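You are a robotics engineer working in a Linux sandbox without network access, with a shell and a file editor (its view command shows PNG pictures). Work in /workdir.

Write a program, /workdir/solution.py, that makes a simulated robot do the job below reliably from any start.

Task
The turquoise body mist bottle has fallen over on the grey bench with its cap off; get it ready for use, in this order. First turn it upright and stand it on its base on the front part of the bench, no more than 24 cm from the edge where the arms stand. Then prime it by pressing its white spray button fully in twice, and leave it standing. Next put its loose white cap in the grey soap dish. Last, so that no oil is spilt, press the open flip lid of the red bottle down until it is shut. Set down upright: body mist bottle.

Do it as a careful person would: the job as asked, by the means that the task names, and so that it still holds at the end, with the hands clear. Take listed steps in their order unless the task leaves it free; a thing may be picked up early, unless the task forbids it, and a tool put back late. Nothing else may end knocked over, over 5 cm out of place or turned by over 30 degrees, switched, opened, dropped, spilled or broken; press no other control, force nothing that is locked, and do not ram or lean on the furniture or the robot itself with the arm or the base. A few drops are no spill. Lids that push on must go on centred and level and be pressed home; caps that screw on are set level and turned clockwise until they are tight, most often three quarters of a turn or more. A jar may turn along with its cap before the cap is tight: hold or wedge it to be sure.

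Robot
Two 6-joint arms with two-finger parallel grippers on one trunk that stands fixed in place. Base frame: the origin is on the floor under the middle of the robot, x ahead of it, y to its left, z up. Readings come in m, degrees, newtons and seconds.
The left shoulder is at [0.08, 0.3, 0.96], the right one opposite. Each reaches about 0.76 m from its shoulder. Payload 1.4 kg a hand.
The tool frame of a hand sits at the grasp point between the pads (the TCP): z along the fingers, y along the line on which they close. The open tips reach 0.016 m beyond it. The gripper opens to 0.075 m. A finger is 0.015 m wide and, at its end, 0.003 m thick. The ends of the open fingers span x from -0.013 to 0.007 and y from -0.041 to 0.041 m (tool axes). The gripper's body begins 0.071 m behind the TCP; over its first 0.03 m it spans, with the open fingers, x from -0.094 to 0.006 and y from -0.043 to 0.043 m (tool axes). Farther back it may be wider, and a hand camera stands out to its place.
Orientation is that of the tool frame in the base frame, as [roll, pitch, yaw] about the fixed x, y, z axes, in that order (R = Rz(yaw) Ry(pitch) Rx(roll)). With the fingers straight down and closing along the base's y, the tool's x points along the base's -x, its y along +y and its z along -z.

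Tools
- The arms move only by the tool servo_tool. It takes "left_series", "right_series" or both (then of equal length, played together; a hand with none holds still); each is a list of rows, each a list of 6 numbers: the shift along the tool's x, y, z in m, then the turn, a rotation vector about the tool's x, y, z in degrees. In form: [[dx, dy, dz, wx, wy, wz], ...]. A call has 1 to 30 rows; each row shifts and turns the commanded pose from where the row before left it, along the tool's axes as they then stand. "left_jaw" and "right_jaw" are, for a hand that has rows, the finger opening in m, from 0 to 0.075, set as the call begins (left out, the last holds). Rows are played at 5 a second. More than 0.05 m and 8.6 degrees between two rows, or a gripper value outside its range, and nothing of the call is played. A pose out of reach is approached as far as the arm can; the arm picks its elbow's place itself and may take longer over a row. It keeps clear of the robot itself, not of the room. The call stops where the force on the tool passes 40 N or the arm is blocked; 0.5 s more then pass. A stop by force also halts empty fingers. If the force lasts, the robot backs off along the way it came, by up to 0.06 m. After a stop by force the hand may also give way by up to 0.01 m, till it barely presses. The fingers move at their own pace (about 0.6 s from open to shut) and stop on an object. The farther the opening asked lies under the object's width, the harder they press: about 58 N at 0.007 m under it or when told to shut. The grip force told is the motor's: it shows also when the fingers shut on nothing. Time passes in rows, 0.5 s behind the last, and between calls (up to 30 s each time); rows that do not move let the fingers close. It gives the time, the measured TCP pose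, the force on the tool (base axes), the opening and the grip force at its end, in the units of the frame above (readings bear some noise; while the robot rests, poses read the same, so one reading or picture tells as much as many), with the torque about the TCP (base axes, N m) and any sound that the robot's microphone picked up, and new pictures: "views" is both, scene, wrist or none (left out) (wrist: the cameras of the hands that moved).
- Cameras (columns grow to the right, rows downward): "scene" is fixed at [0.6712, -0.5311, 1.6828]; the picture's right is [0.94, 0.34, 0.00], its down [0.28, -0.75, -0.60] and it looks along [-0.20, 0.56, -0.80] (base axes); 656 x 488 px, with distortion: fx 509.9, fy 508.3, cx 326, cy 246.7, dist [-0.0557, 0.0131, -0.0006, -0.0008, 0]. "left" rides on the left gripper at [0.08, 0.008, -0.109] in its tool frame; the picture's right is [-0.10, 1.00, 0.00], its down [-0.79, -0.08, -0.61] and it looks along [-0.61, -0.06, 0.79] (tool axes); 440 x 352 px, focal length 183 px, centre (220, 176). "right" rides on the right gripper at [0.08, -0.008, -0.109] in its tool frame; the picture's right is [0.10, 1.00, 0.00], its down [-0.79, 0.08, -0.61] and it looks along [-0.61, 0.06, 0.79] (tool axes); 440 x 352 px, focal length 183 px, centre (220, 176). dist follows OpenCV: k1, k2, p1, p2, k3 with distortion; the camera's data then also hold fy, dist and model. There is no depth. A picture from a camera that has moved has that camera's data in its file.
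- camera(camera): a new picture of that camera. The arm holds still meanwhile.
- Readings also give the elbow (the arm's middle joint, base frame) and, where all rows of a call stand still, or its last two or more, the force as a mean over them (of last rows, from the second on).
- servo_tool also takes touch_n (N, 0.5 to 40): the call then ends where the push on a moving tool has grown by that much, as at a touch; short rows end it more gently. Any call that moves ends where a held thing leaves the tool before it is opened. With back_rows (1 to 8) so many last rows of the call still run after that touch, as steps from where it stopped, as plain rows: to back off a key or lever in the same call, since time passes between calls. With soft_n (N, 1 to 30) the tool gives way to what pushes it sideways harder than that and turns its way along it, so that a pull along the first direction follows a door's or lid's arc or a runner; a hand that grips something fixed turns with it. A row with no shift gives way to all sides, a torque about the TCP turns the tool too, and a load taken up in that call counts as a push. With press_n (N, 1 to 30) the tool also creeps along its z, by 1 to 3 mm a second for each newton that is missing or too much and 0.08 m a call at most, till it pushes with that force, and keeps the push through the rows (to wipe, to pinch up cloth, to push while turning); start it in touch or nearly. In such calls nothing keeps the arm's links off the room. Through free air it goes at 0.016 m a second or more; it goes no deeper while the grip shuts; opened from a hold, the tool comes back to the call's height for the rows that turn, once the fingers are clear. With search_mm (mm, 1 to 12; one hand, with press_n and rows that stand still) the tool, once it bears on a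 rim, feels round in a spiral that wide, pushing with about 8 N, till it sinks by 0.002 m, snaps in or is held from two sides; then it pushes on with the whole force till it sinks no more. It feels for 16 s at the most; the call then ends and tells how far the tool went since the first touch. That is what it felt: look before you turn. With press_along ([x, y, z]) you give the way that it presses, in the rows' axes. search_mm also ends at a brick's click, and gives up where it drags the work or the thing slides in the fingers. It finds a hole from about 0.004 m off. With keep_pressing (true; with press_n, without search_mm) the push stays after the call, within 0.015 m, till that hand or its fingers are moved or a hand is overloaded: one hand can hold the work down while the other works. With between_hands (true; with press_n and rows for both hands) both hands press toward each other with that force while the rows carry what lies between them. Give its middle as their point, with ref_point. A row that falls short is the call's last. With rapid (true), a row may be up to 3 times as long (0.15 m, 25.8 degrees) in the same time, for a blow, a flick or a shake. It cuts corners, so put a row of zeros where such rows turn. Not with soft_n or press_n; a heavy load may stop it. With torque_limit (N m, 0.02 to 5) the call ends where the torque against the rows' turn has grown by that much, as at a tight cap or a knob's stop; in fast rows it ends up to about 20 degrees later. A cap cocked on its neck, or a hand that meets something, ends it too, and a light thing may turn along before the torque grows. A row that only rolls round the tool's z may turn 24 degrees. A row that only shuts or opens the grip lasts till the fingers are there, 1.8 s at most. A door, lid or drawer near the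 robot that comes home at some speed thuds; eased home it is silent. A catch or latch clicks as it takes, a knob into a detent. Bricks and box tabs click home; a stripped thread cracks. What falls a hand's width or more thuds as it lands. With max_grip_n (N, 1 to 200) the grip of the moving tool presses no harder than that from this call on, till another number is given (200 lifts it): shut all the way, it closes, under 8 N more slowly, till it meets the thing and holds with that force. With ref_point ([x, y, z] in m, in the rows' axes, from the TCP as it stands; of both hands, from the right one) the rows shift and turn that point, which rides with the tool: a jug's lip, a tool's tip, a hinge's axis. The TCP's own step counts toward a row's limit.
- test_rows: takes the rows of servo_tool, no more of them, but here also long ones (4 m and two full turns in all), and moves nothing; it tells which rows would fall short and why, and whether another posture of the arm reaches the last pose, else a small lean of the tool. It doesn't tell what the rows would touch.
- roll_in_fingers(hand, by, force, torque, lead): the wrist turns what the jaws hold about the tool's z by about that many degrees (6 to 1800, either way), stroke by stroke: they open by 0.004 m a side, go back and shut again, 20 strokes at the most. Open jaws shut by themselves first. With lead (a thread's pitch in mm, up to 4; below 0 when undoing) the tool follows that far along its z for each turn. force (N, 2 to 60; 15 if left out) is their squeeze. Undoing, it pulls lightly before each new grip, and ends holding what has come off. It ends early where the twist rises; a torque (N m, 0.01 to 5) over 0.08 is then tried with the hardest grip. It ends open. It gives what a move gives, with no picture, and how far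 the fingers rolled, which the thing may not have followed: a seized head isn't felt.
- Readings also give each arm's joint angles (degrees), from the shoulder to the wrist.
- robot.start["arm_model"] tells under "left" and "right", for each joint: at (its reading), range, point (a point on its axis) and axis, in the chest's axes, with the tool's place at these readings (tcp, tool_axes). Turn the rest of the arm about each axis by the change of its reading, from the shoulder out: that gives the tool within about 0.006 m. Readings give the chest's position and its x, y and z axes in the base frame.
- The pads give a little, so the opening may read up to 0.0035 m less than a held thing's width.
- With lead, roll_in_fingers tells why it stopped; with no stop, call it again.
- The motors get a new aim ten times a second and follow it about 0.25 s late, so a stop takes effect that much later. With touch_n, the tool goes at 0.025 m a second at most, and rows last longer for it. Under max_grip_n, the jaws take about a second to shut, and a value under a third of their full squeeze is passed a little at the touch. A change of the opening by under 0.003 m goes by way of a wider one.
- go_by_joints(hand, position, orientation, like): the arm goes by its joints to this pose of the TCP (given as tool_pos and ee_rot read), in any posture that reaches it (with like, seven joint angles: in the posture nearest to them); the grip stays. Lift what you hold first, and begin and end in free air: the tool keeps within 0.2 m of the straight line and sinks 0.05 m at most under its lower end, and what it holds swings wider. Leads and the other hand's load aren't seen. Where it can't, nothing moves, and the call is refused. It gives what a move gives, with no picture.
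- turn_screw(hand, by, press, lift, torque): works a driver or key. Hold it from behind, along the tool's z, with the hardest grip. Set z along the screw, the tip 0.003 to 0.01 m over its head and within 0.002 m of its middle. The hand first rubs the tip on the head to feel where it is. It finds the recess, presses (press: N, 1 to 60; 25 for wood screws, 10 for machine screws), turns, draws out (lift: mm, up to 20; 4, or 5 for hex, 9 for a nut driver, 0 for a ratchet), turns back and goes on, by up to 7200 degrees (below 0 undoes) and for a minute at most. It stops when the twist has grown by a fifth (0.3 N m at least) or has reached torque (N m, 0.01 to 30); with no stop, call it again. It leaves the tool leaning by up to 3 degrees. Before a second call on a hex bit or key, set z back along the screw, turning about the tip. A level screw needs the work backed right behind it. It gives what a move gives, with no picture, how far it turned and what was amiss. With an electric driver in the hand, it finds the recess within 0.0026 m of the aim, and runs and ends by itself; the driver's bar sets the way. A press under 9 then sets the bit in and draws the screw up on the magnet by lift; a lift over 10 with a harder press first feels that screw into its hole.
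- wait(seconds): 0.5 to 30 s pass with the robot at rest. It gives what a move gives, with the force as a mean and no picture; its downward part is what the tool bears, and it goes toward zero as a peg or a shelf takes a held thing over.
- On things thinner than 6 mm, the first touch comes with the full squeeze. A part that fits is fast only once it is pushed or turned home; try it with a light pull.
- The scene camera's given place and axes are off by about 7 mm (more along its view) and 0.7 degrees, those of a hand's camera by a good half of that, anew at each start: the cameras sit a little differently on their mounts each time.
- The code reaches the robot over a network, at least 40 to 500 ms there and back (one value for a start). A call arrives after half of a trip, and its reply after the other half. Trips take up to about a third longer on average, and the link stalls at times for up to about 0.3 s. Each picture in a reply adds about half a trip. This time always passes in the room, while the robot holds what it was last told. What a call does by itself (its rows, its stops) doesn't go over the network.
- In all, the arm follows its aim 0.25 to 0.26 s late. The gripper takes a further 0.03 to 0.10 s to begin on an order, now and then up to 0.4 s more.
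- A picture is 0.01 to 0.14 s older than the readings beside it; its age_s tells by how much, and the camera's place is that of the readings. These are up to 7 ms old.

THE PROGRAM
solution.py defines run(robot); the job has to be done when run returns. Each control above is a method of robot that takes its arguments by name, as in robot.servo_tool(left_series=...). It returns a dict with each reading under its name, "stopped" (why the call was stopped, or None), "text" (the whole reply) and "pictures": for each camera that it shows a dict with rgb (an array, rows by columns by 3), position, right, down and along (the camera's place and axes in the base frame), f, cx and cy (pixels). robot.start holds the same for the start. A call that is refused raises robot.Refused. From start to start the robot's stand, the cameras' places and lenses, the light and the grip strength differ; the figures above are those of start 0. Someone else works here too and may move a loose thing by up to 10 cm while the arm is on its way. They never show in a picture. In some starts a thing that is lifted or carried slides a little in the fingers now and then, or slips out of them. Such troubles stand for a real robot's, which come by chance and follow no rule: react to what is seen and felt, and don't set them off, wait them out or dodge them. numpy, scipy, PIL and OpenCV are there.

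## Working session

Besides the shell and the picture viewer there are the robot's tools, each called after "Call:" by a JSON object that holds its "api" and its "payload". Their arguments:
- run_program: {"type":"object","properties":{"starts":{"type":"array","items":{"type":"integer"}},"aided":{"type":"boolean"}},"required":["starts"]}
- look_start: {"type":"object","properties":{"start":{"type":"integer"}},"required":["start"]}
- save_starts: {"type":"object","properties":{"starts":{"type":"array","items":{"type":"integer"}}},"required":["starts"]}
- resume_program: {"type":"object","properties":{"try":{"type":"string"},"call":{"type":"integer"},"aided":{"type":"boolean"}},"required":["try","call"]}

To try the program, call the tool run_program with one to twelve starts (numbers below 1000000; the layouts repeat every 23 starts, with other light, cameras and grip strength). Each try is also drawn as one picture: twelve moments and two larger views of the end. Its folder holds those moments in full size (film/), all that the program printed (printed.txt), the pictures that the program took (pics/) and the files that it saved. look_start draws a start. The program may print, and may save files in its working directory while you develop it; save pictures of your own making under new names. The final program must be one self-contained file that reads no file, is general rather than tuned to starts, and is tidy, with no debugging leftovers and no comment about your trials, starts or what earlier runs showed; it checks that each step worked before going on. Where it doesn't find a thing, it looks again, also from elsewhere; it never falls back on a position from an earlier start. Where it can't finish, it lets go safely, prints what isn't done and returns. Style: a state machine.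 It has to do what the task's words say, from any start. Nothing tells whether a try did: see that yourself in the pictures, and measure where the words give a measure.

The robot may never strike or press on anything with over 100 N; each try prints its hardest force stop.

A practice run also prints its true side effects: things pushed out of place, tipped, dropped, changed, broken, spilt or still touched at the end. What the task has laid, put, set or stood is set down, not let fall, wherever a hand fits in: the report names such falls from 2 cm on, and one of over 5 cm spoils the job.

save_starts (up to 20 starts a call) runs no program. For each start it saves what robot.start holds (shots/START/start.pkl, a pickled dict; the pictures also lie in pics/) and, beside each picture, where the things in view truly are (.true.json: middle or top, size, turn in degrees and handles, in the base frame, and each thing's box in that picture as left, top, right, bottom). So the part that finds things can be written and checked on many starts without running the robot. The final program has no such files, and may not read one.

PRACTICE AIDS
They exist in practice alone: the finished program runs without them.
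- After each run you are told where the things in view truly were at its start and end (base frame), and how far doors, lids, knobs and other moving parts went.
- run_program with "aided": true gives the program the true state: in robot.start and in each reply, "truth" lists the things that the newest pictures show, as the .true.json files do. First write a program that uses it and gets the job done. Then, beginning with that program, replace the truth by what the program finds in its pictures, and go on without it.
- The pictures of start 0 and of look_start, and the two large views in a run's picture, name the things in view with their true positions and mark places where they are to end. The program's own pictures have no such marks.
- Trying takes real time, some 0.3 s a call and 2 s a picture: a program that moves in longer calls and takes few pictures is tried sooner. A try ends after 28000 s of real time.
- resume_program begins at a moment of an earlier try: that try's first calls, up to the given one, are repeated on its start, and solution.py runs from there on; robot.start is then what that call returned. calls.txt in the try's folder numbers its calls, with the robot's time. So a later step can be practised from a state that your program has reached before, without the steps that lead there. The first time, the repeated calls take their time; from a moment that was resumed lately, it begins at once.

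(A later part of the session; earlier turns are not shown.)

```bash
cd /workdir; wc -l dev/p*.py; cat dev/mk.sh; cat dev/p5_plan.py
```

```text
   17 dev/p0_head.py
   84 dev/p1_geo.py
  326 dev/p2_view.py
  257 dev/p3_things.py
  329 dev/p4_arm.py
  375 dev/p5_plan.py
  465 dev/p6_job.py
 1853 total
#!/bin/bash
cd /workdir/dev
if [ "$1" = final ]; then cat p[0-9]_*.py > ../solution.py; else (cat p[0-9]_*.py; sed "s/ONLY_STEPS/[$1]/" tail.py) > ../solution.py; fi
python3 -c "import ast;ast.parse(open('/workdir/solution.py').read())"


# ---------------------------------------------------------------- planning

STANDOFF = 0.09         # from where a hand first looks at what it is to take
HOVER = 0.035           # the height of a carried thing over the place where it is to go
EASY_REACH = 0.48       # from its shoulder, within which an arm presses stiffly
PRESS_STANDOFF = 0.06   # from where it first looks at what it is to press
PRESS_WAIT = 0.016      # how high the fingers wait over it
LID_JAW = 0.005         # an opening that makes the fingers' underside wider
PRESS_FORCE = 20.0      # N on the spray button
MOST_LEAD = 0.11        # a call that ends with the arm led farther counts as blocked
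LID_FORCE = 6.0         # N on the lid, at the most


# How a hand is to meet a thing: its tool's poses in the thing's frame, at first and at last, and
# its opening.
Plan = namedtuple("Plan", "arm standoff tool jaw")

# Manners of taking a lying thing, each reaching farther than the last: where along the bottle it is
# gripped, and how the hand may lean along it, be rolled, lean over its side and close askew.
Manner = namedtuple("Manner", "heights leans rolls twists skews")
SQUARE = Manner((0.075, 0.095, 0.11, 0.045), span(50, 5), (0, 180), [0], [0])
ASKEW = SQUARE._replace(leans=span(50, 10), twists=span(30, 10), skews=span(24, 12))
BY_THE_NECK = Manner([0.153], (-10, 0, 10, 20), [180], span(50, 5), [0])


def plan_of(arm, pose, standoff, tool, jaw):
    return Plan(arm, pose.inverse() @ standoff, pose.inverse() @ tool, jaw)


def aimed(plan, sighting, share):
    """The tool's pose at this share of the way from its standoff to the thing as it is now seen."""
    pose = Pose(np.zeros(3), levelled(sighting).R)
    pose = pose.shifted(sighting.pose.at(plan.tool.p) - pose.at(plan.tool.p))
    return pose @ plan.standoff.toward(plan.tool, share)


class Room:
    """What is known to stand on the bench, and how hands were set when a try went wrong."""

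    def __init__(self):
        self.edge, self.level = None, BENCH_Z
        self.offset = np.zeros(3)
        self.things = {}
        self.clutter = np.zeros((0, 4))
        self.failures = []

    def note_clutter(self, view):
        points = grid(np.arange(self.edge + 0.03, 1.0, 0.025), span(0.6, 0.025), [BENCH_Z + 0.03])
        pixels = view.project(points)
        found = points[is_clutter(view.colours(pixels)) & view.sees(pixels)]
        self.clutter = np.c_[found - 0.01 * UP, np.full(len(found), 0.03)]

    def shift(self, by):
        """Move all that is known toward where a hand finds it, as far as the cameras may differ."""
        by = np.clip(self.offset + by, -0.03, 0.03) - self.offset
        self.edge, self.level, self.offset = self.edge + by[0], self.level + by[2], self.offset + by
        self.clutter = self.clutter + [*by, 0]
        self.things = {name: seen._replace(pose=seen.pose.shifted(by))
                       for name, seen in self.things.items()}

    def obstacles(self, *but):
        left_out = [thing.name for thing in but]
        things = [seen for name, seen in self.things.items() if name not in left_out]
        return np.concatenate([self.clutter, *(placed(s.thing.balls, s.pose) for s in things)])

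    def staleness(self, arm, R):
        """The cost of pointing a hand about as it pointed when a try went wrong."""
        return sum(max(0.0, 1.5 - angle_between(R[:, 2], pointing) / 30)
                   for other, pointing in self.failures if other is arm)

    def over_bench(self, balls):
        """How far these balls keep from the bench and from the walls at its sides."""
        before, above = self.edge - balls[:, 0], balls[:, 2] - self.level
        from_bench = np.where(before < 0, above, np.hypot(before, np.maximum(above, 0)))
        return float(np.min(np.minimum(from_bench, 0.66 - np.abs(balls[:, 1])) - balls[:, 3]))


def gap_between(balls, others):
    if not len(others):
        return 1.0
    distances = np.linalg.norm(balls[:, None, :3] - others[None, :, :3], axis=-1)
    return float(np.min(distances - balls[:, 3:] - others[:, 3]))


def cost_of(option):
    return option[0]


def backed(pose, by):
    return pose.shifted(-by * pose.R[:, 2])


def route(arm, goal, room, obstacles, gap):
    """A way for an empty hand to a posture: the first that keeps clear, else the clearest."""
    chain = arm.chain

    def clearance(q):
        balls = chain.balls(q, gap)
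        return min(room.over_bench(balls), gap_between(balls, obstacles))

    def detours(q):
        pose = chain.pose(q)
        inward = -heading(arm.azimuth_to(pose.p))
        shifts = [0.05 * UP, 0.12 * UP, 0.08 * inward + 0.04 * UP, 0.15 * inward + 0.04 * UP,
                  0.12 * inward + 0.15 * UP, 0.25 * inward + 0.15 * UP]
        near = [chain.angles(pose.shifted(shift)) for shift in shifts]
        return [[]] + [[q] for q in near if chain.margin(q) > 3]

    enough = min(0.04, clearance(arm.q) - 0.002, clearance(goal) - 0.002)
    best, most = None, -1.0
    options = sorted(product(enumerate(detours(arm.q)), enumerate(detours(goal))),
                     key=lambda pair: pair[0][0] + pair[1][0])
    for (_, out), (_, back) in options:
        stops = [arm.q] + out + back + [goal]
        path = [q for a, b in zip(stops, stops[1:]) for q in chain.bend(a, b)]
        least = min(map(clearance, path))
        if least > most:
            best, most = path, least
        if least >= enough:
            break
    if most < min(0.005, enough):
        raise Setback(f"the {arm.side} arm finds no clear way")
    return best


def strain(chain, postures, gap, room, obstacles):
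    """How near these postures come to the joints' limits and to other things; None if too near."""
    margin = min(map(chain.margin, postures))
    if margin < 5:
        return None
    balls = np.concatenate([chain.balls(q, gap) for q in postures])
    clear = gap_between(balls, obstacles)
    if room.over_bench(balls) < 0.0 or clear < 0.004:
        return None
    return max(0.0, 20 - margin) / 10 + max(0.0, 0.035 - clear) / 0.008


def unrest(arm, q):
    """The cost of changing the arm's posture for this one."""
    return 0.5 * norm(q - arm.q)


def jaw_for(radius):
    return min(WIDE_OPEN, 2 * radius + 0.032)


def squeezed(pose, tool):
    """The pose in the tool frame that a thing on the bench takes when the pads close on it."""
    axis, across = pose.R[:, 2], tool.R[:, 1]
    square = unit(np.cross(UP, across) if abs(axis[2]) < 0.5 else axis - across * (across @ axis))
    turn = turn_between(axis, square * np.sign(square @ axis))
    hold = tool.inverse() @ Pose(tool.p + turn @ (pose.p - tool.p), turn @ pose.R)
    return hold.shifted([0, -hold.p[1], 0])


def ways_to_take(arm, sighting, manner):
    """Groups of tool poses, with their costs, that leave a thing alike in the hand."""
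    thing, pose = sighting.thing, sighting.pose
    if is_upright(sighting):
        point, radial = pose.at([0, 0, 0.075 if thing is MIST else 0.033]), arm.azimuth_to(pose.p)
        for tilt, roll in product(range(20, 81, 10), (0, 180)):
            yield [(abs(tilt - 50) / 20 + abs(swing) / 30 + roll / 120,
                    Pose(point, tool_axes(radial + swing, tilt, roll))) for swing in span(75, 15)]
        return
    heights = manner.heights if thing is MIST else [0.025]
    for (rank, height), lean, roll in product(enumerate(heights), manner.leans, manner.rolls):
        group = []
        for twist, skew in product(manner.twists, manner.skews):
            over = rot(np.radians(twist) * pose.R[:, 2])
            R = axes(skew) @ over @ tool_axes(azimuth_of(-pose.R[:, 2]), lean, roll)
            rise = 0.001 + 0.0002 * min(abs(twist), 38) + (0.002 if thing is CAP else 0.0)
            group.append((rank + abs(lean - 35) / 15 + abs(twist) / 10 + abs(skew) / 10,
                          Pose(pose.at([0, 0, height]) + rise * over @ UP, R)))
        yield group


def opening_for(sighting, tool):
    """The opening with which the fingers pass both the thing and the bench, if there is one."""
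    pose, floor = sighting.pose, sighting.pose.p[2] - sighting.stance.lift
    radius = gripped_radius(sighting.thing, tool.inverse() @ pose)
    for jaw in np.arange(jaw_for(radius), 2 * radius + 0.01, -0.004):
        balls = placed(finger_balls(jaw), tool)
        if np.min(balls[:, 2] - balls[:, 3]) > floor + 0.001:
            beside = np.linalg.norm(pose.local(balls[:, :3])[:, :2], axis=1) - balls[:, 3]
            return jaw if beside.min() > radius + 0.004 else None
    return None


def grips(arm, sighting, room, manner):
    """The ways in which this arm can take a thing: their costs, tool poses and openings."""
    chain, obstacles = arm.chain, room.obstacles(sighting.thing)
    own = placed(sighting.thing.balls, sighting.pose)
    for group in ways_to_take(arm, sighting, manner):
        options = []
        for cost, tool in group:
            jaw = chain.margin(chain.angles(tool)) > 5 and opening_for(sighting, tool)
            if jaw and gap_between(placed(PALM_BALLS, tool), own) > 0.008:
                postures = [chain.angles(pose) for pose in (tool, backed(tool, 0.04),
                            backed(tool, STANDOFF), tool.shifted(HOVER * UP))]
                effort = strain(chain, postures, jaw, room, obstacles)
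                if effort is not None:
                    effort += 5 * norm((tool.p - chain.point[0])[:2]) + unrest(arm, postures[2])
                    options.append((cost + effort + room.staleness(arm, tool.R), tool, jaw))
        if options:
            yield min(options, key=cost_of)


def carry_path(arm, start, goal, thing, hold, room):
    """A way for a held thing between two postures, as low over the bench as keeps it clear."""
    chain, obstacles = arm.chain, room.obstacles(thing)

    def balls(q):
        load = placed(thing.balls, chain.pose(q) @ hold)
        return np.r_[chain.balls(q, 2 * thing.radius), load]

    enough = min([0.02] + [gap_between(balls(q), obstacles) - 0.002 for q in (start, goal)])
    for height in (HOVER, 0.05, 0.08, 0.14, 0.24):
        stops = [start]
        for q in [start] + chain.bend(start, goal):
            rise = height - np.min(balls(q) @ [0, 0, 1, -1] - room.level)
            stops.append(chain.angles(chain.pose(q).shifted(rise * UP)))
        stops.append(goal)
        path = [q for a, b in zip(stops, stops[1:]) for q in chain.bend(a, b)]
        if all(chain.margin(q) > 3 and gap_between(balls(q), obstacles) >= enough for q in path):
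            return path
    return None


def withdrawn(tool):
    """Where a hand goes after it has let a thing go."""
    return backed(tool, 0.06).shifted(0.01 * UP)


def release_jaw(thing, pose):
    return jaw_for(thing.radius) if pose.R[2, 2] > 0.7 else 2 * thing.radius + 0.012


def delivery(arm, start, thing, hold, goals, room):
    """The easiest of the goals (cost, the thing's pose) for a held thing, with the way there."""
    chain, options = arm.chain, []
    obstacles = room.obstacles(thing, DISH) if thing is CAP else room.obstacles(thing)
    for cost, goal in sorted(goals, key=cost_of):
        tool = goal @ hold.inverse()
        if tool.R[2, 2] > 0.6 or len(options) >= 60:
            continue
        down = chain.angles(tool)
        if chain.margin(down) > 5:
            postures = [chain.angles(tool.shifted(HOVER * UP)), down, chain.angles(withdrawn(tool))]
            effort = strain(chain, postures, release_jaw(thing, goal), room, obstacles)
            if effort is not None:
                options.append((cost + effort + 0.3 * norm(down - start), postures[0], goal))
    for _, over, goal in sorted(options, key=cost_of)[:6]:
        path = carry_path(arm, start, over, thing, hold, room)
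        if path:
            return goal, path
    return None


def free_spots(arm, room, depths, step, clear):
    """Bare places on the bench before this arm, these far from the edge, with their cost."""
    obstacles, base = room.obstacles(MIST), arm.chain.point[0]
    for depth, aside in product(depths, span(0.15, step)):
        spot = np.array([room.edge + depth, base[1] + aside, room.level])
        if gap_between(np.array([[*spot, 0.0]]), obstacles) > clear:
            yield 20 * max(norm((spot - base)[:2]), EASY_REACH) - 3 * depth, spot


def standing_goals(arm, room):
    return [(cost, Pose(spot, axes(spin)))
            for cost, spot in free_spots(arm, room, (0.065, 0.08, 0.10, 0.13), 0.03, 0.09)
            for spin in range(0, 360, 10)]


def lying_goals(arm, room):
    """Places to lay the bottle that are nearer, or turn its button more toward the arm."""
    def hardness(pose):
        toward = (arm.chain.point[0] - pose.at([0, 0, 0.08])) * [1, 1, 0]
        return 20 * norm(toward) + angle_between(pose.R[:, 2], toward) / 30

    now, goals = hardness(room.things[MIST.name].pose), []
    spots = free_spots(arm, room, (0.08, 0.11), 0.075, 0.12)
    for (_, spot), azimuth in product(spots, 180 + span(170, 17)):
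        start = spot + MIST_RADIUS * UP - 0.08 * heading(azimuth)
        cost = hardness(Pose(start, axes(azimuth, 90)))
        if cost < now - 0.7:
            goals += [(cost, Pose(start, axes(azimuth, 90, roll))) for roll in range(0, 360, 10)]
    return goals


def dish_goals(_arm, room):
    """Poses of the cap on the soap, standing or lying as it was found."""
    cap, dish = room.things[CAP.name], room.things[DISH.name]
    rest = dish.pose.at([0, 0, SOAP_TOP])
    turns = [axes(spin) @ cap.pose.R for spin in range(0, 360, 10)]
    if is_upright(cap):
        return [(0.0, Pose(rest, R)) for R in turns]
    return [(2 * abs(R[:, 2] @ dish.pose.R[:, 0]),
             Pose(rest + CAP_RADIUS * UP - R[:, 2] * CAP_HEIGHT / 2, R)) for R in turns]


def plan_pick(arms, sighting, choices, room):
    """The best way to take a thing to the first of these kinds of goals that can be reached.

    Some reach is kept spare, since a goal may turn out to be farther than it was seen.
    """
    thing, pose = sighting.thing, levelled(sighting)
    sighting = sighting._replace(pose=pose)
    for goals_for, spare, manner in [*product(choices, (0.025, 0.008), (SQUARE, ASKEW)),
                                     *product(choices, [0.008], [BY_THE_NECK])]:
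        options = [(*grip, arm) for arm in arms for grip in grips(arm, sighting, room, manner)]
        goals = {arm: [(cost, goal.shifted(spare * heading(arm.azimuth_to(goal.p))))
                       for cost, goal in goals_for(arm, room)] for arm in arms}
        for _, tool, jaw, arm in sorted(options, key=cost_of)[:30]:
            lifted = arm.chain.angles(tool.shifted(HOVER * UP))
            if delivery(arm, lifted, thing, squeezed(pose, tool), goals[arm], room):
                return plan_of(arm, pose, backed(tool, STANDOFF), tool, jaw)
    raise Setback(f"no hand can take the {thing.name} to its place")


def plan_press(arms, bottle, room):
    """The way to have the fingertips just over the spray button that presses most stiffly."""
    pose = levelled(bottle, MIST_HEIGHT)
    button, obstacles, options = pose.at(MIST_HEIGHT * UP), room.obstacles(MIST), []
    for arm, tilt in product(arms, range(28, 66)):
        chain, azimuth = arm.chain, arm.azimuth_to(button)
        R = tool_axes(azimuth, tilt)
        tool = Pose(button - R @ FINGERTIP, R)
        q, over = chain.angles(tool), tool.shifted(PRESS_WAIT * UP)
        standoff = backed(Pose(over.p, tool_axes(azimuth, tilt + 9)), PRESS_STANDOFF)
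        led = q + chain.lead(q, PRESS_FORCE)
        postures = [q, chain.angles(over), chain.angles(standoff)]
        effort = strain(chain, postures, 0.0, room, obstacles)
        if effort is not None and min(map(chain.margin, postures + [led])) > 12:
            cost = 2000 * chain.give(q) + 0.3 * (effort + room.staleness(arm, R))
            options.append((cost, arm, standoff, over))
    if not options:
        raise Setback("no hand can reach the spray button")
    _, arm, standoff, over = min(options, key=cost_of)
    return plan_of(arm, pose, standoff, over, 0.0)


def lid_corner(opening):
    """The lid's outer front corner, in the red bottle's frame."""
    return HINGE + rot([-np.radians(opening), 0, 0]) @ [0.0, -0.0295, LID_THICKNESS]


def lid_path(opening):
    """The way of the fingers on the lid: along its arc or, if it is nearly shut, straight down."""
    if opening > 10:
        return [lid_corner(angle) for angle in np.linspace(opening, 0, 13)]
    return np.linspace([0, 0, lid_corner(opening)[2]], [0, 0, lid_corner(0)[2]], 13)


def plan_lid(arms, bottle, room):
    """The best way to hold nearly level fingers over the lid, rather from its hinge's side."""
    pose, options = levelled(bottle, HINGE[2]), []
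    obstacles, own = room.obstacles(OIL), placed(OIL.balls, pose)
    for arm, tilt, swing in product(arms, range(60, 96, 5), span(30, 10)):
        azimuth = arm.azimuth_to(pose.p) + swing
        R = tool_axes(azimuth, tilt)
        over, shut = (Pose(pose.at(point) - R @ UNDERSIDE, R)
                      for point in (lid_corner(60) + PRESS_WAIT * UP, lid_corner(0)))
        standoff = backed(Pose(over.p, tool_axes(azimuth, min(tilt, 74))), PRESS_STANDOFF)
        postures = [arm.chain.angles(tool) for tool in (over, shut, standoff)]
        effort = strain(arm.chain, postures, LID_JAW, room, obstacles)
        if effort is not None and gap_between(placed(PALM_BALLS, shut), own) > 0.01:
            crossing = R[:, 2] @ pose.R[:, 1]
            cost = abs(tilt - 80) / 8 + abs(swing) / 30 + 3 * min(abs(crossing + 0.7), 1.0)
            options.append((cost + effort + room.staleness(arm, R), arm, standoff, over))
    if not options:
        raise Setback("no hand can reach the lid")
    _, arm, standoff, over = min(options, key=cost_of)
    return plan_of(arm, pose, standoff, over, LID_JAW)
```

```bash
cd /workdir; cat dev/p6_job.py
```

```text
# ---------------------------------------------------------------- the job

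PARK = (0.34, 0.33, 0.93, 0, 5, 0)      # x, y, z, azimuth, tilt and roll of the left hand
LOOKOUTS = [(0.46, 0.18, 1.10, -8, 30, 0), (0.62, 0.06, 1.15, -25, 60, 100),
            (0.64, 0.28, 1.15, -10, 65, -100)]
FRONT_DEPTH = 0.24
MOST_TRIES = 7
MOST_SETBACKS = 14

# A thing in a hand: how it was seen before, its pose in the tool frame, and the state that
# brings it where it is to go.
Load = namedtuple("Load", "arm sighting hold state")


class Job:
    """The state machine. Each state is a method that returns the next state."""

    def __init__(self, robot):
        self.robot = robot
        self.arms = [Arm(robot, side) for side in ("left", "right")]
        self.room = Room()
        self.fresh = set()
        self.busy = set()
        self.load = None
        self.tries = Counter()
        self.cap_places = []
        self.setbacks = 0
        self.standing = False
        self.presses = 0
        self.cap_released = False
        self.cap_in_dish = False
        self.lid_shut = False

    # ------------------------------------------------------------ looking

    def scene_view(self):
        """A new picture from the scene camera, shifted like all else that is known."""
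        picture = self.robot.camera(camera="scene")["pictures"]["scene"]
        return View(picture, camera_frame(picture).shifted(self.room.offset), level=self.room.level)

    def believes(self, sighting, loose):
        """Whether a sighting is clear, on the bench, and not one that has twice led nowhere."""
        thing, middle = sighting.thing, middle_of(sighting)
        in_vain = sum(thing is CAP and norm(middle - place) < 0.035 for place in self.cap_places)
        return (merit(sighting) >= thing.sure and sighting.seen > 0.75 * loose
                and middle[0] > self.room.edge - 0.015 and in_vain < 2)

    def find(self, view, thing, loose):
        """Search a picture for a thing and note it if it is found."""
        if thing is CAP:
            white = [arm.chain.balls(arm.q, arm.gap)[-11:] for arm in self.arms]
            white += [placed(seen.thing.balls, seen.pose) + [0, 0, 0, 0.005 * (seen.thing is MIST)]
                      for name, seen in self.room.things.items() if name in (MIST.name, OIL.name)]
            view = view.without(np.concatenate(white))
        for sighting in search(view, thing, loose):
            if self.believes(sighting, loose):
                self.room.things[thing.name] = sighting
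                self.fresh.add(thing.name)
                return sighting
        return None

    def find_all(self, view, things, loose):
        return all([self.find(view, thing, loose) for thing in things])

    def survey(self):
        """Note all that the scene camera sees."""
        if self.room.edge is not None:
            self.room.shift(-self.room.offset)
        view = self.scene_view()
        self.fresh.clear()
        self.room.edge = self.room.edge or find_edge(view)
        for arm in self.arms:
            self.room.edge = self.room.edge or find_edge(arm.view())
        if self.room.edge is None:
            raise Setback("the bench's edge is not seen")
        self.room.note_clutter(view)
        self.find_all(view, (MIST, OIL, DISH, CAP), False)

    def look_round(self, *things):
        """Look from other places until one picture shows these things; tell whether one did."""
        for station, arm in product(LOOKOUTS, self.arms):
            self.travel(arm, self.station(arm, station))
            found = self.find_all(arm.view(), things, True)
            found = found or self.find_all(self.scene_view(), things, False)
            self.park(arm)
            if found:
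                return True
        return False

    def need(self, thing):
        """A fresh sighting of a thing, from other places if the survey had none."""
        if thing.name not in self.fresh and not self.look_round(thing):
            self.cap_places.clear()
            raise Setback(f"the {thing.name} is not seen")
        return self.room.things[thing.name]

    def first_look(self, view, thing):
        """Place a thing against a hand's fingers; it may have been moved since it was seen."""
        sighting, least = track(view, self.room.things[thing.name], 0.04), thing.likely
        if merit(sighting) < least:
            if self.find(self.scene_view(), thing, False):
                least -= 0.08
            sighting = track(view, self.room.things[thing.name], 0.06)
        if thing is CAP and not is_upright(sighting):   # from afar, a standing cap may look so too
            stood = ORIGIN.shifted(middle_of(sighting) - CAP_RADIUS * UP)
            other = track(view, sighting._replace(stance=CAP.stances[0], pose=stood), 0.04)
            sighting = max(sighting, other, key=merit)
        return self.accept(sighting, least)

    def look_again(self, view, thing, reach):
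        """Place a thing anew against a hand's fingers; it has to be where it was."""
        before = self.room.things[thing.name]
        sighting = track(view, before, reach)
        self.accept(sighting, thing.likely - 0.1 * (apart(sighting, before) < 0.007))
        if angle_between(sighting.pose.R[:, 2], before.pose.R[:, 2]) > 12:
            raise Setback(f"the {thing.name} has been moved")
        return sighting

    def accept(self, sighting, least):
        """Note a hand's sighting if it has this merit, and shift all else that is known with it."""
        thing, before = sighting.thing, self.room.things[sighting.thing.name]
        if merit(sighting) < least:
            self.find(self.scene_view(), thing, False)
            raise Setback(f"the {thing.name} is not where it was seen")
        alike = sighting.stance.tilt == before.stance.tilt
        self.room.shift((middle_of(sighting) - middle_of(before)) * [1, 1, alike])
        self.room.things[thing.name] = sighting
        return sighting

    # ------------------------------------------------------------ moving

    @staticmethod
    def station(arm, place):
        x, y, z, azimuth, tilt, roll = place
        side = 1 if arm.side == "left" else -1
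        return Pose(np.array([x, side * y, z]), tool_axes(side * azimuth, tilt, side * roll))

    def travel(self, arm, pose, jaw=None):
        """Take an empty hand to a pose by a clear way."""
        self.busy.add(arm)
        others = [other.chain.balls(other.q, other.gap) for other in self.arms if other is not arm]
        obstacles = np.concatenate([self.room.obstacles()] + others)
        path = route(arm, arm.chain.angles(pose), self.room, obstacles, max(arm.gap, jaw or 0.0))
        arm.follow(path, jaw=jaw, max_grip_n=200)

    def park(self, arm):
        self.travel(arm, self.station(arm, PARK))
        self.busy.remove(arm)

    def approach(self, thing, planner):
        """Bring a hand before a thing, planning anew from what that hand sees; return the plan."""
        sighting, looker = self.need(thing), None
        for _ in range(4):
            plan = planner(sighting)
            arm, standoff = plan.arm, aimed(plan, sighting, 0.0)
            miss = arm.pose.inverse() @ standoff
            if arm is looker and norm(miss.p) < 0.05 and np.degrees(norm(rotvec(miss.R))) < 16:
                return plan
            for other in self.busy - {arm}:
                self.park(other)
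            self.travel(arm, standoff, plan.jaw)
            sighting, looker = self.first_look(arm.view(), thing), arm
        raise Setback(f"no hand comes to rest before the {thing.name}")

    def close_in(self, plan, thing):
        """Go from the standoff to the planned pose, with a look on the way; return the sighting."""
        arm, sighting = plan.arm, self.room.things[thing.name]
        for start, end in ((0.1, 0.55), (0.55, 1.0)):
            if end == 1.0:
                sighting = self.look_again(arm.view(), thing, 0.015)
            if norm(aimed(plan, sighting, start).p - arm.pose.p) > 0.012 * (1.1 - start):
                arm.glide(aimed(plan, sighting, start), jaw=plan.jaw)
            arm.glide(aimed(plan, sighting, end), 0.008, jaw=plan.jaw)
        return sighting

    def take(self, thing, choices, state):
        """Grip and lift a thing for one of these kinds of goals; return the state that follows."""
        plan = self.approach(thing, lambda seen: plan_pick(self.arms, seen, choices, self.room))
        arm, sighting = plan.arm, self.close_in(plan, thing)
        arm.settle(aimed(plan, sighting, 1.0), arm.pose.R[:, 2], 0.003)
        self.load = Load(arm, sighting, squeezed(sighting.pose, arm.pose), state)
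        arm.grip(0.0, 200 if thing is MIST else 15)
        self.check_grip()
        lifted = arm.pose.shifted(0.025 * UP)
        arm.glide(lifted, 0.008)
        arm.settle(lifted, UP, 0.012)
        self.check_grip()
        return state

    def holds(self):
        arm, sighting, hold, _ = self.load
        return abs(arm.gap + 0.001 - 2 * gripped_radius(sighting.thing, hold)) < 0.005

    def check_grip(self):
        if not self.holds():
            raise Setback(f"the {self.load.sighting.thing.name} is not between the fingers")

    def check_hold(self, view):
        """See how the load now sits in the fingers."""
        arm, sighting, hold, _ = self.load
        seen = track_held(view, sighting._replace(pose=arm.pose @ hold), arm.pose)
        if seen.support > 0.42 and seen.seen > 0.25:
            self.load = self.load._replace(hold=arm.pose.inverse() @ seen.pose)

    def carry(self, choices):
        """Bring the load over a goal of the first list that has one in reach; return that goal."""
        arm, sighting, hold, _ = self.load
        for goals in choices:
            plan = delivery(arm, arm.q, sighting.thing, hold, goals, self.room)
            if plan:
                arm.follow(plan[1])
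                self.check_grip()
                return plan[0]
        raise Setback(f"there is no way to set the {sighting.thing.name} down as it is held")

    def lower_onto(self, goal, start, step):
        """Lower the load from this height over its goal until it bears on something."""
        arm, sighting, hold, _ = self.load
        over = (goal @ hold.inverse()).shifted(start * UP)
        arm.glide(over, 0.006)
        arm.settle(over, -UP, step / 2)
        if not arm.lower(start + 0.04, step):
            raise Setback(f"the {sighting.thing.name} finds nothing to rest on")
        self.check_grip()

    def let_go(self):
        arm, sighting, hold, _ = self.load
        thing, pose = sighting.thing, arm.pose @ hold
        stance = thing.stances[0 if pose.R[2, 2] > 0.7 else 1]
        self.room.things[thing.name] = sighting._replace(pose=pose, stance=stance)
        arm.grip(max(release_jaw(thing, pose), min(WIDE_OPEN, arm.gap + 0.012)))
        self.load = None
        arm.draw_back(withdrawn(arm.pose).p - arm.pose.p)

    # ------------------------------------------------------------ states

    def begin(self):
        """Draw both hands back from the bench, out of the scene camera's way."""
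        for arm in self.arms:
            arm.anchor()
            arm.glide(self.station(arm, PARK), 0.02)
        return self.review

    def review(self):
        """Look over the bench and choose the first step that is not done."""
        for arm in list(self.busy):
            self.park(arm)
        if self.setbacks > MOST_SETBACKS:
            return None
        self.survey()
        bottle = self.need(MIST)
        depth = bottle.pose.p[0] - self.room.edge
        self.standing = is_upright(bottle) and depth < FRONT_DEPTH - 2 * MIST_RADIUS
        if not self.standing:
            self.presses = 0
        if self.cap_released:
            self.check_cap()
        steps = [step for step, done, _ in self.steps() if not done]
        if not steps:
            return None
        if not self.tries[steps[0]]:
            self.room.failures.clear()
        self.tries[steps[0]] += 1
        return steps[0] if self.tries[steps[0]] <= MOST_TRIES else None

    def check_cap(self):
        """The cap that was let go in the dish is held to be there unless it is seen elsewhere."""
        if CAP.name in self.fresh or not self.cap_in_dish and self.look_round(DISH, CAP):
            self.cap_in_dish = is_in_dish(self.room.things[CAP.name], self.room.things[DISH.name])
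        elif not self.cap_in_dish:
            print("The cap was let go in the soap dish, but no camera makes it out there.")
            self.cap_in_dish = True

    def pick_mist(self):
        return self.take(MIST, (standing_goals, lying_goals), self.place_mist)

    def place_mist(self):
        """Stand the bottle up or, if this hold does not allow it, lay it ready for a better one."""
        arm, taken = self.load.arm, self.load.sighting
        # The bottle rested level: the lean that it was seen with is the hand's own error.
        skew = taken.pose.R @ levelled(taken).R.T
        goal = self.carry([(cost, Pose(p, skew @ R)) for cost, (p, R) in goals(arm, self.room)]
                          for goals in (standing_goals, lying_goals))
        self.check_hold(arm.view())
        self.lower_onto(goal, 0.022, 0.005)
        self.check_hold(arm.view())
        if angle_between((arm.pose @ self.load.hold).R[:, 2], goal.R[:, 2]) > 8:
            raise Setback("the body mist bottle has swung in the fingers")
        self.let_go()
        return self.review

    def prime(self):
        plan = self.approach(MIST, lambda bottle: plan_press(self.arms, bottle, self.room))
        self.close_in(plan, MIST)
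        arm, misses = plan.arm, 0
        while self.presses < 2:
            if self.touch_button(arm):
                self.press_button(arm)
                self.presses += 1
            elif (misses := misses + 1) > 2:
                raise Setback("the fingers do not come down on the middle of the spray button")
            arm.draw_back(PRESS_WAIT * UP)
        arm.draw_back(0.01 * UP - 0.04 * arm.pose.R[:, 2])
        return self.review

    def touch_button(self, arm):
        """Lay the fingertips on the button; tell whether they are near enough to its middle."""
        button = self.look_again(arm.view(), MIST, 0.012).pose.at(MIST_HEIGHT * UP)
        R = arm.chain.pose(arm.goal).R
        touch = Pose(button - R @ FINGERTIP, R)
        arm.glide(touch.shifted(0.007 * UP), 0.003)
        arm.settle(touch.shifted(0.007 * UP), -UP)
        arm.glide(touch, 0.002, free=False)
        return norm((arm.pose.at(FINGERTIP) - button)[:2]) < 0.0025

    @staticmethod
    def press_button(arm):
        """Press the button under the fingertips until it clicks, then on to the end of its travel.

        The hand's drift is taken back after each push, so that the bottle does not lean.
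        """
        rest, aim, clicks, start = arm.aim, arm.aim, arm.clicks, arm.pose.at(FINGERTIP)
        try:
            for before, force in ((0.0, 6.0), (6.0, 11.0), (11.0, 13.5)):
                drift = arm.push(aim, np.linspace(before, force, 4)[1:]) - start
                if norm(drift) > 0.018:
                    raise Setback("the fingers missed the spray button")
                aim = arm.chain.angles(arm.chain.pose(aim).shifted(drift * [-0.7, -0.7, 0]))
                if arm.clicks > clicks:
                    break
            last = min(PRESS_FORCE, MOST_LEAD / arm.chain.give(aim))
            stroke = np.interp(range(1, 11), (0, 4, 7, 10), (force, PRESS_FORCE, PRESS_FORCE, last))
            depth = (start - arm.push(aim, stroke))[2]
            if arm.clicks == clicks or not 0.005 < depth < 0.022:
                raise Setback("the spray button did not go fully in")
        finally:
            arm.play([rest])

    def pick_cap(self):
        self.need(DISH)
        self.cap_places.append(middle_of(self.need(CAP)))
        return self.take(CAP, [dish_goals], self.place_cap)

    def place_cap(self):
        """Set the cap on the very middle of the rounded soap."""
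        arm = self.load.arm
        goal = self.carry([dish_goals(arm, self.room)])
        offset = goal.p - self.room.things[DISH.name].pose.at(SOAP_TOP * UP)
        view = arm.view()
        soap = soap_top(view, self.first_look(view, DISH))
        self.check_hold(view)
        held = arm.pose @ self.load.hold
        # The dish is level: the lean that it is seen with is the hand's own error.
        way = turn_between(soap.R[:, 2], UP) @ (soap.p - held.p) + offset
        swung = angle_between(held.R[:, 2], goal.R[:, 2]) > 8
        self.lower_onto(Pose(held.p + way, goal.R if swung else held.R), 0.01, 0.0035)
        arm.relax()
        self.cap_released = True
        self.let_go()
        return self.review

    def shut_lid(self):
        plan = self.approach(OIL, lambda bottle: plan_lid(self.arms, bottle, self.room))
        self.close_in(plan, OIL)
        arm, view, clicks = plan.arm, plan.arm.view(), plan.arm.clicks
        opening, bottle = lid_opening(view, self.look_again(view, OIL, 0.012).pose)
        if opening > 70:
            raise Setback("the lid is open too far to be pressed down")
        R = arm.chain.pose(arm.goal).R
        arc = [Pose(bottle.at(point) - R @ UNDERSIDE, R) for point in lid_path(opening)]
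        self.fold_lid(arm, arc, bottle, hinge_seen(view, bottle))
        home = self.press_lid(arm, clicks, arc[-1].p[2])
        arm.draw_back(0.025 * UP)
        arm.draw_back(-0.04 * R[:, 2])
        if not home or lid_opening(arm.view(), bottle)[0] > 10:
            raise Setback("the lid has not stayed shut")
        self.lid_shut = True
        return self.review

    @staticmethod
    def fold_lid(arm, arc, bottle, hinge):
        """Lay the fingers on the lid's top corner and follow its arc in short stages.

        A push from the side would tip the light bottle sooner than it folds the lid. So after each
        stage the fingers shift against any lean of the bottle, and press more if they stay behind.
        """
        arm.glide(arc[0].shifted(0.011 * UP), 0.003)
        arm.settle(arc[0].shifted(0.011 * UP), -UP)
        arm.glide(arc[0].shifted(0.001 * UP), 0.002, free=False)
        clicks, across, shift = arm.clicks, bottle.R[:, 1], -0.003 * UP
        for stage in [arc[k:k + 2] for k in range(1, len(arc), 2)] + 2 * [arc[-1:]]:
            arm.trace([pose.shifted(shift) for pose in stage])
            if arm.clicks > clicks:
                return
            lean = (hinge_seen(arm.view(), bottle) - hinge) @ across
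            if abs(lean) > 0.016:
                arm.glide(arm.pose.shifted(-lean * across), 0.003, free=False)
                raise Setback("the red bottle leans instead of its lid")
            behind = arm.pose.p[2] - stage[-1].p[2]
            shift = shift - (lean - np.clip(lean, -0.002, 0.002)) * across
            shift = shift - np.clip(0.7 * behind, -0.002, 0.004) * UP

    @staticmethod
    def press_lid(arm, clicks, height):
        """Press on the lid until it has clicked or bears the whole force; tell whether it did."""
        rest, force, home = arm.aim, 0.0, False
        while not home and arm.pose.p[2] > height - 0.01:
            arm.push(rest, force + np.array([0.25, 0.5, 0.75]))
            force += 0.75
            home = arm.clicks > clicks or force >= LID_FORCE
        arm.push(rest, np.linspace(force, 0.0, 5)[1:])
        return home

    def recover(self):
        """Try again with a load that is still held, or put it back; else draw the hands back."""
        if self.load:
            self.load.arm.play([self.load.arm.aim] * 5)
        if self.load and self.load.arm.gap > 0.005:
            self.tries[self.load.state] += 1
            weary = self.tries[self.load.state] % 3 == 0 or self.setbacks > MOST_SETBACKS
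            if weary or not self.holds():
                return self.put_back
            self.load.arm.draw_back(0.02 * UP)
            return self.load.state
        self.load = None
        for arm in self.busy:
            self.room.failures.append((arm, arm.pose.R[:, 2]))
            arm.draw_back(0.025 * UP - 0.04 * arm.pose.R[:, 2])
        return self.review

    def put_back(self):
        """Set the load down where it was taken, or else where it is."""
        arm, sighting, hold, _ = self.load
        plan = delivery(arm, arm.q, sighting.thing, hold, [(0.0, sighting.pose)], self.room)
        if plan and self.holds():
            arm.follow(plan[1])
        arm.lower(0.3, 0.005)
        self.let_go()
        return self.review

    def after_setback(self):
        self.setbacks += 1
        return self.recover if self.setbacks <= MOST_SETBACKS + 4 else None

    def steps(self):
        """The job's steps in order: the state that begins each, whether it is done, its name."""
        return [(self.pick_mist, self.standing, "standing the body mist bottle at the front"),
                (self.prime, self.presses >= 2, "priming it"),
                (self.pick_cap, self.cap_in_dish, "putting its cap in the soap dish"),
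                (self.shut_lid, self.lid_shut, "shutting the red bottle's lid")]


def run(robot):
    job = Job(robot)
    state = job.begin
    while state:
        try:
            state = state()
        except Exception as trouble:    # whatever it is, a held thing must still be set down
            print(f"{state.__name__}: {trouble}")
            state = job.after_setback()
    undone = [name for _, done, name in job.steps() if not done]
    print("Not done: " + "; ".join(undone) + "." if undone else "The job is done.")
```

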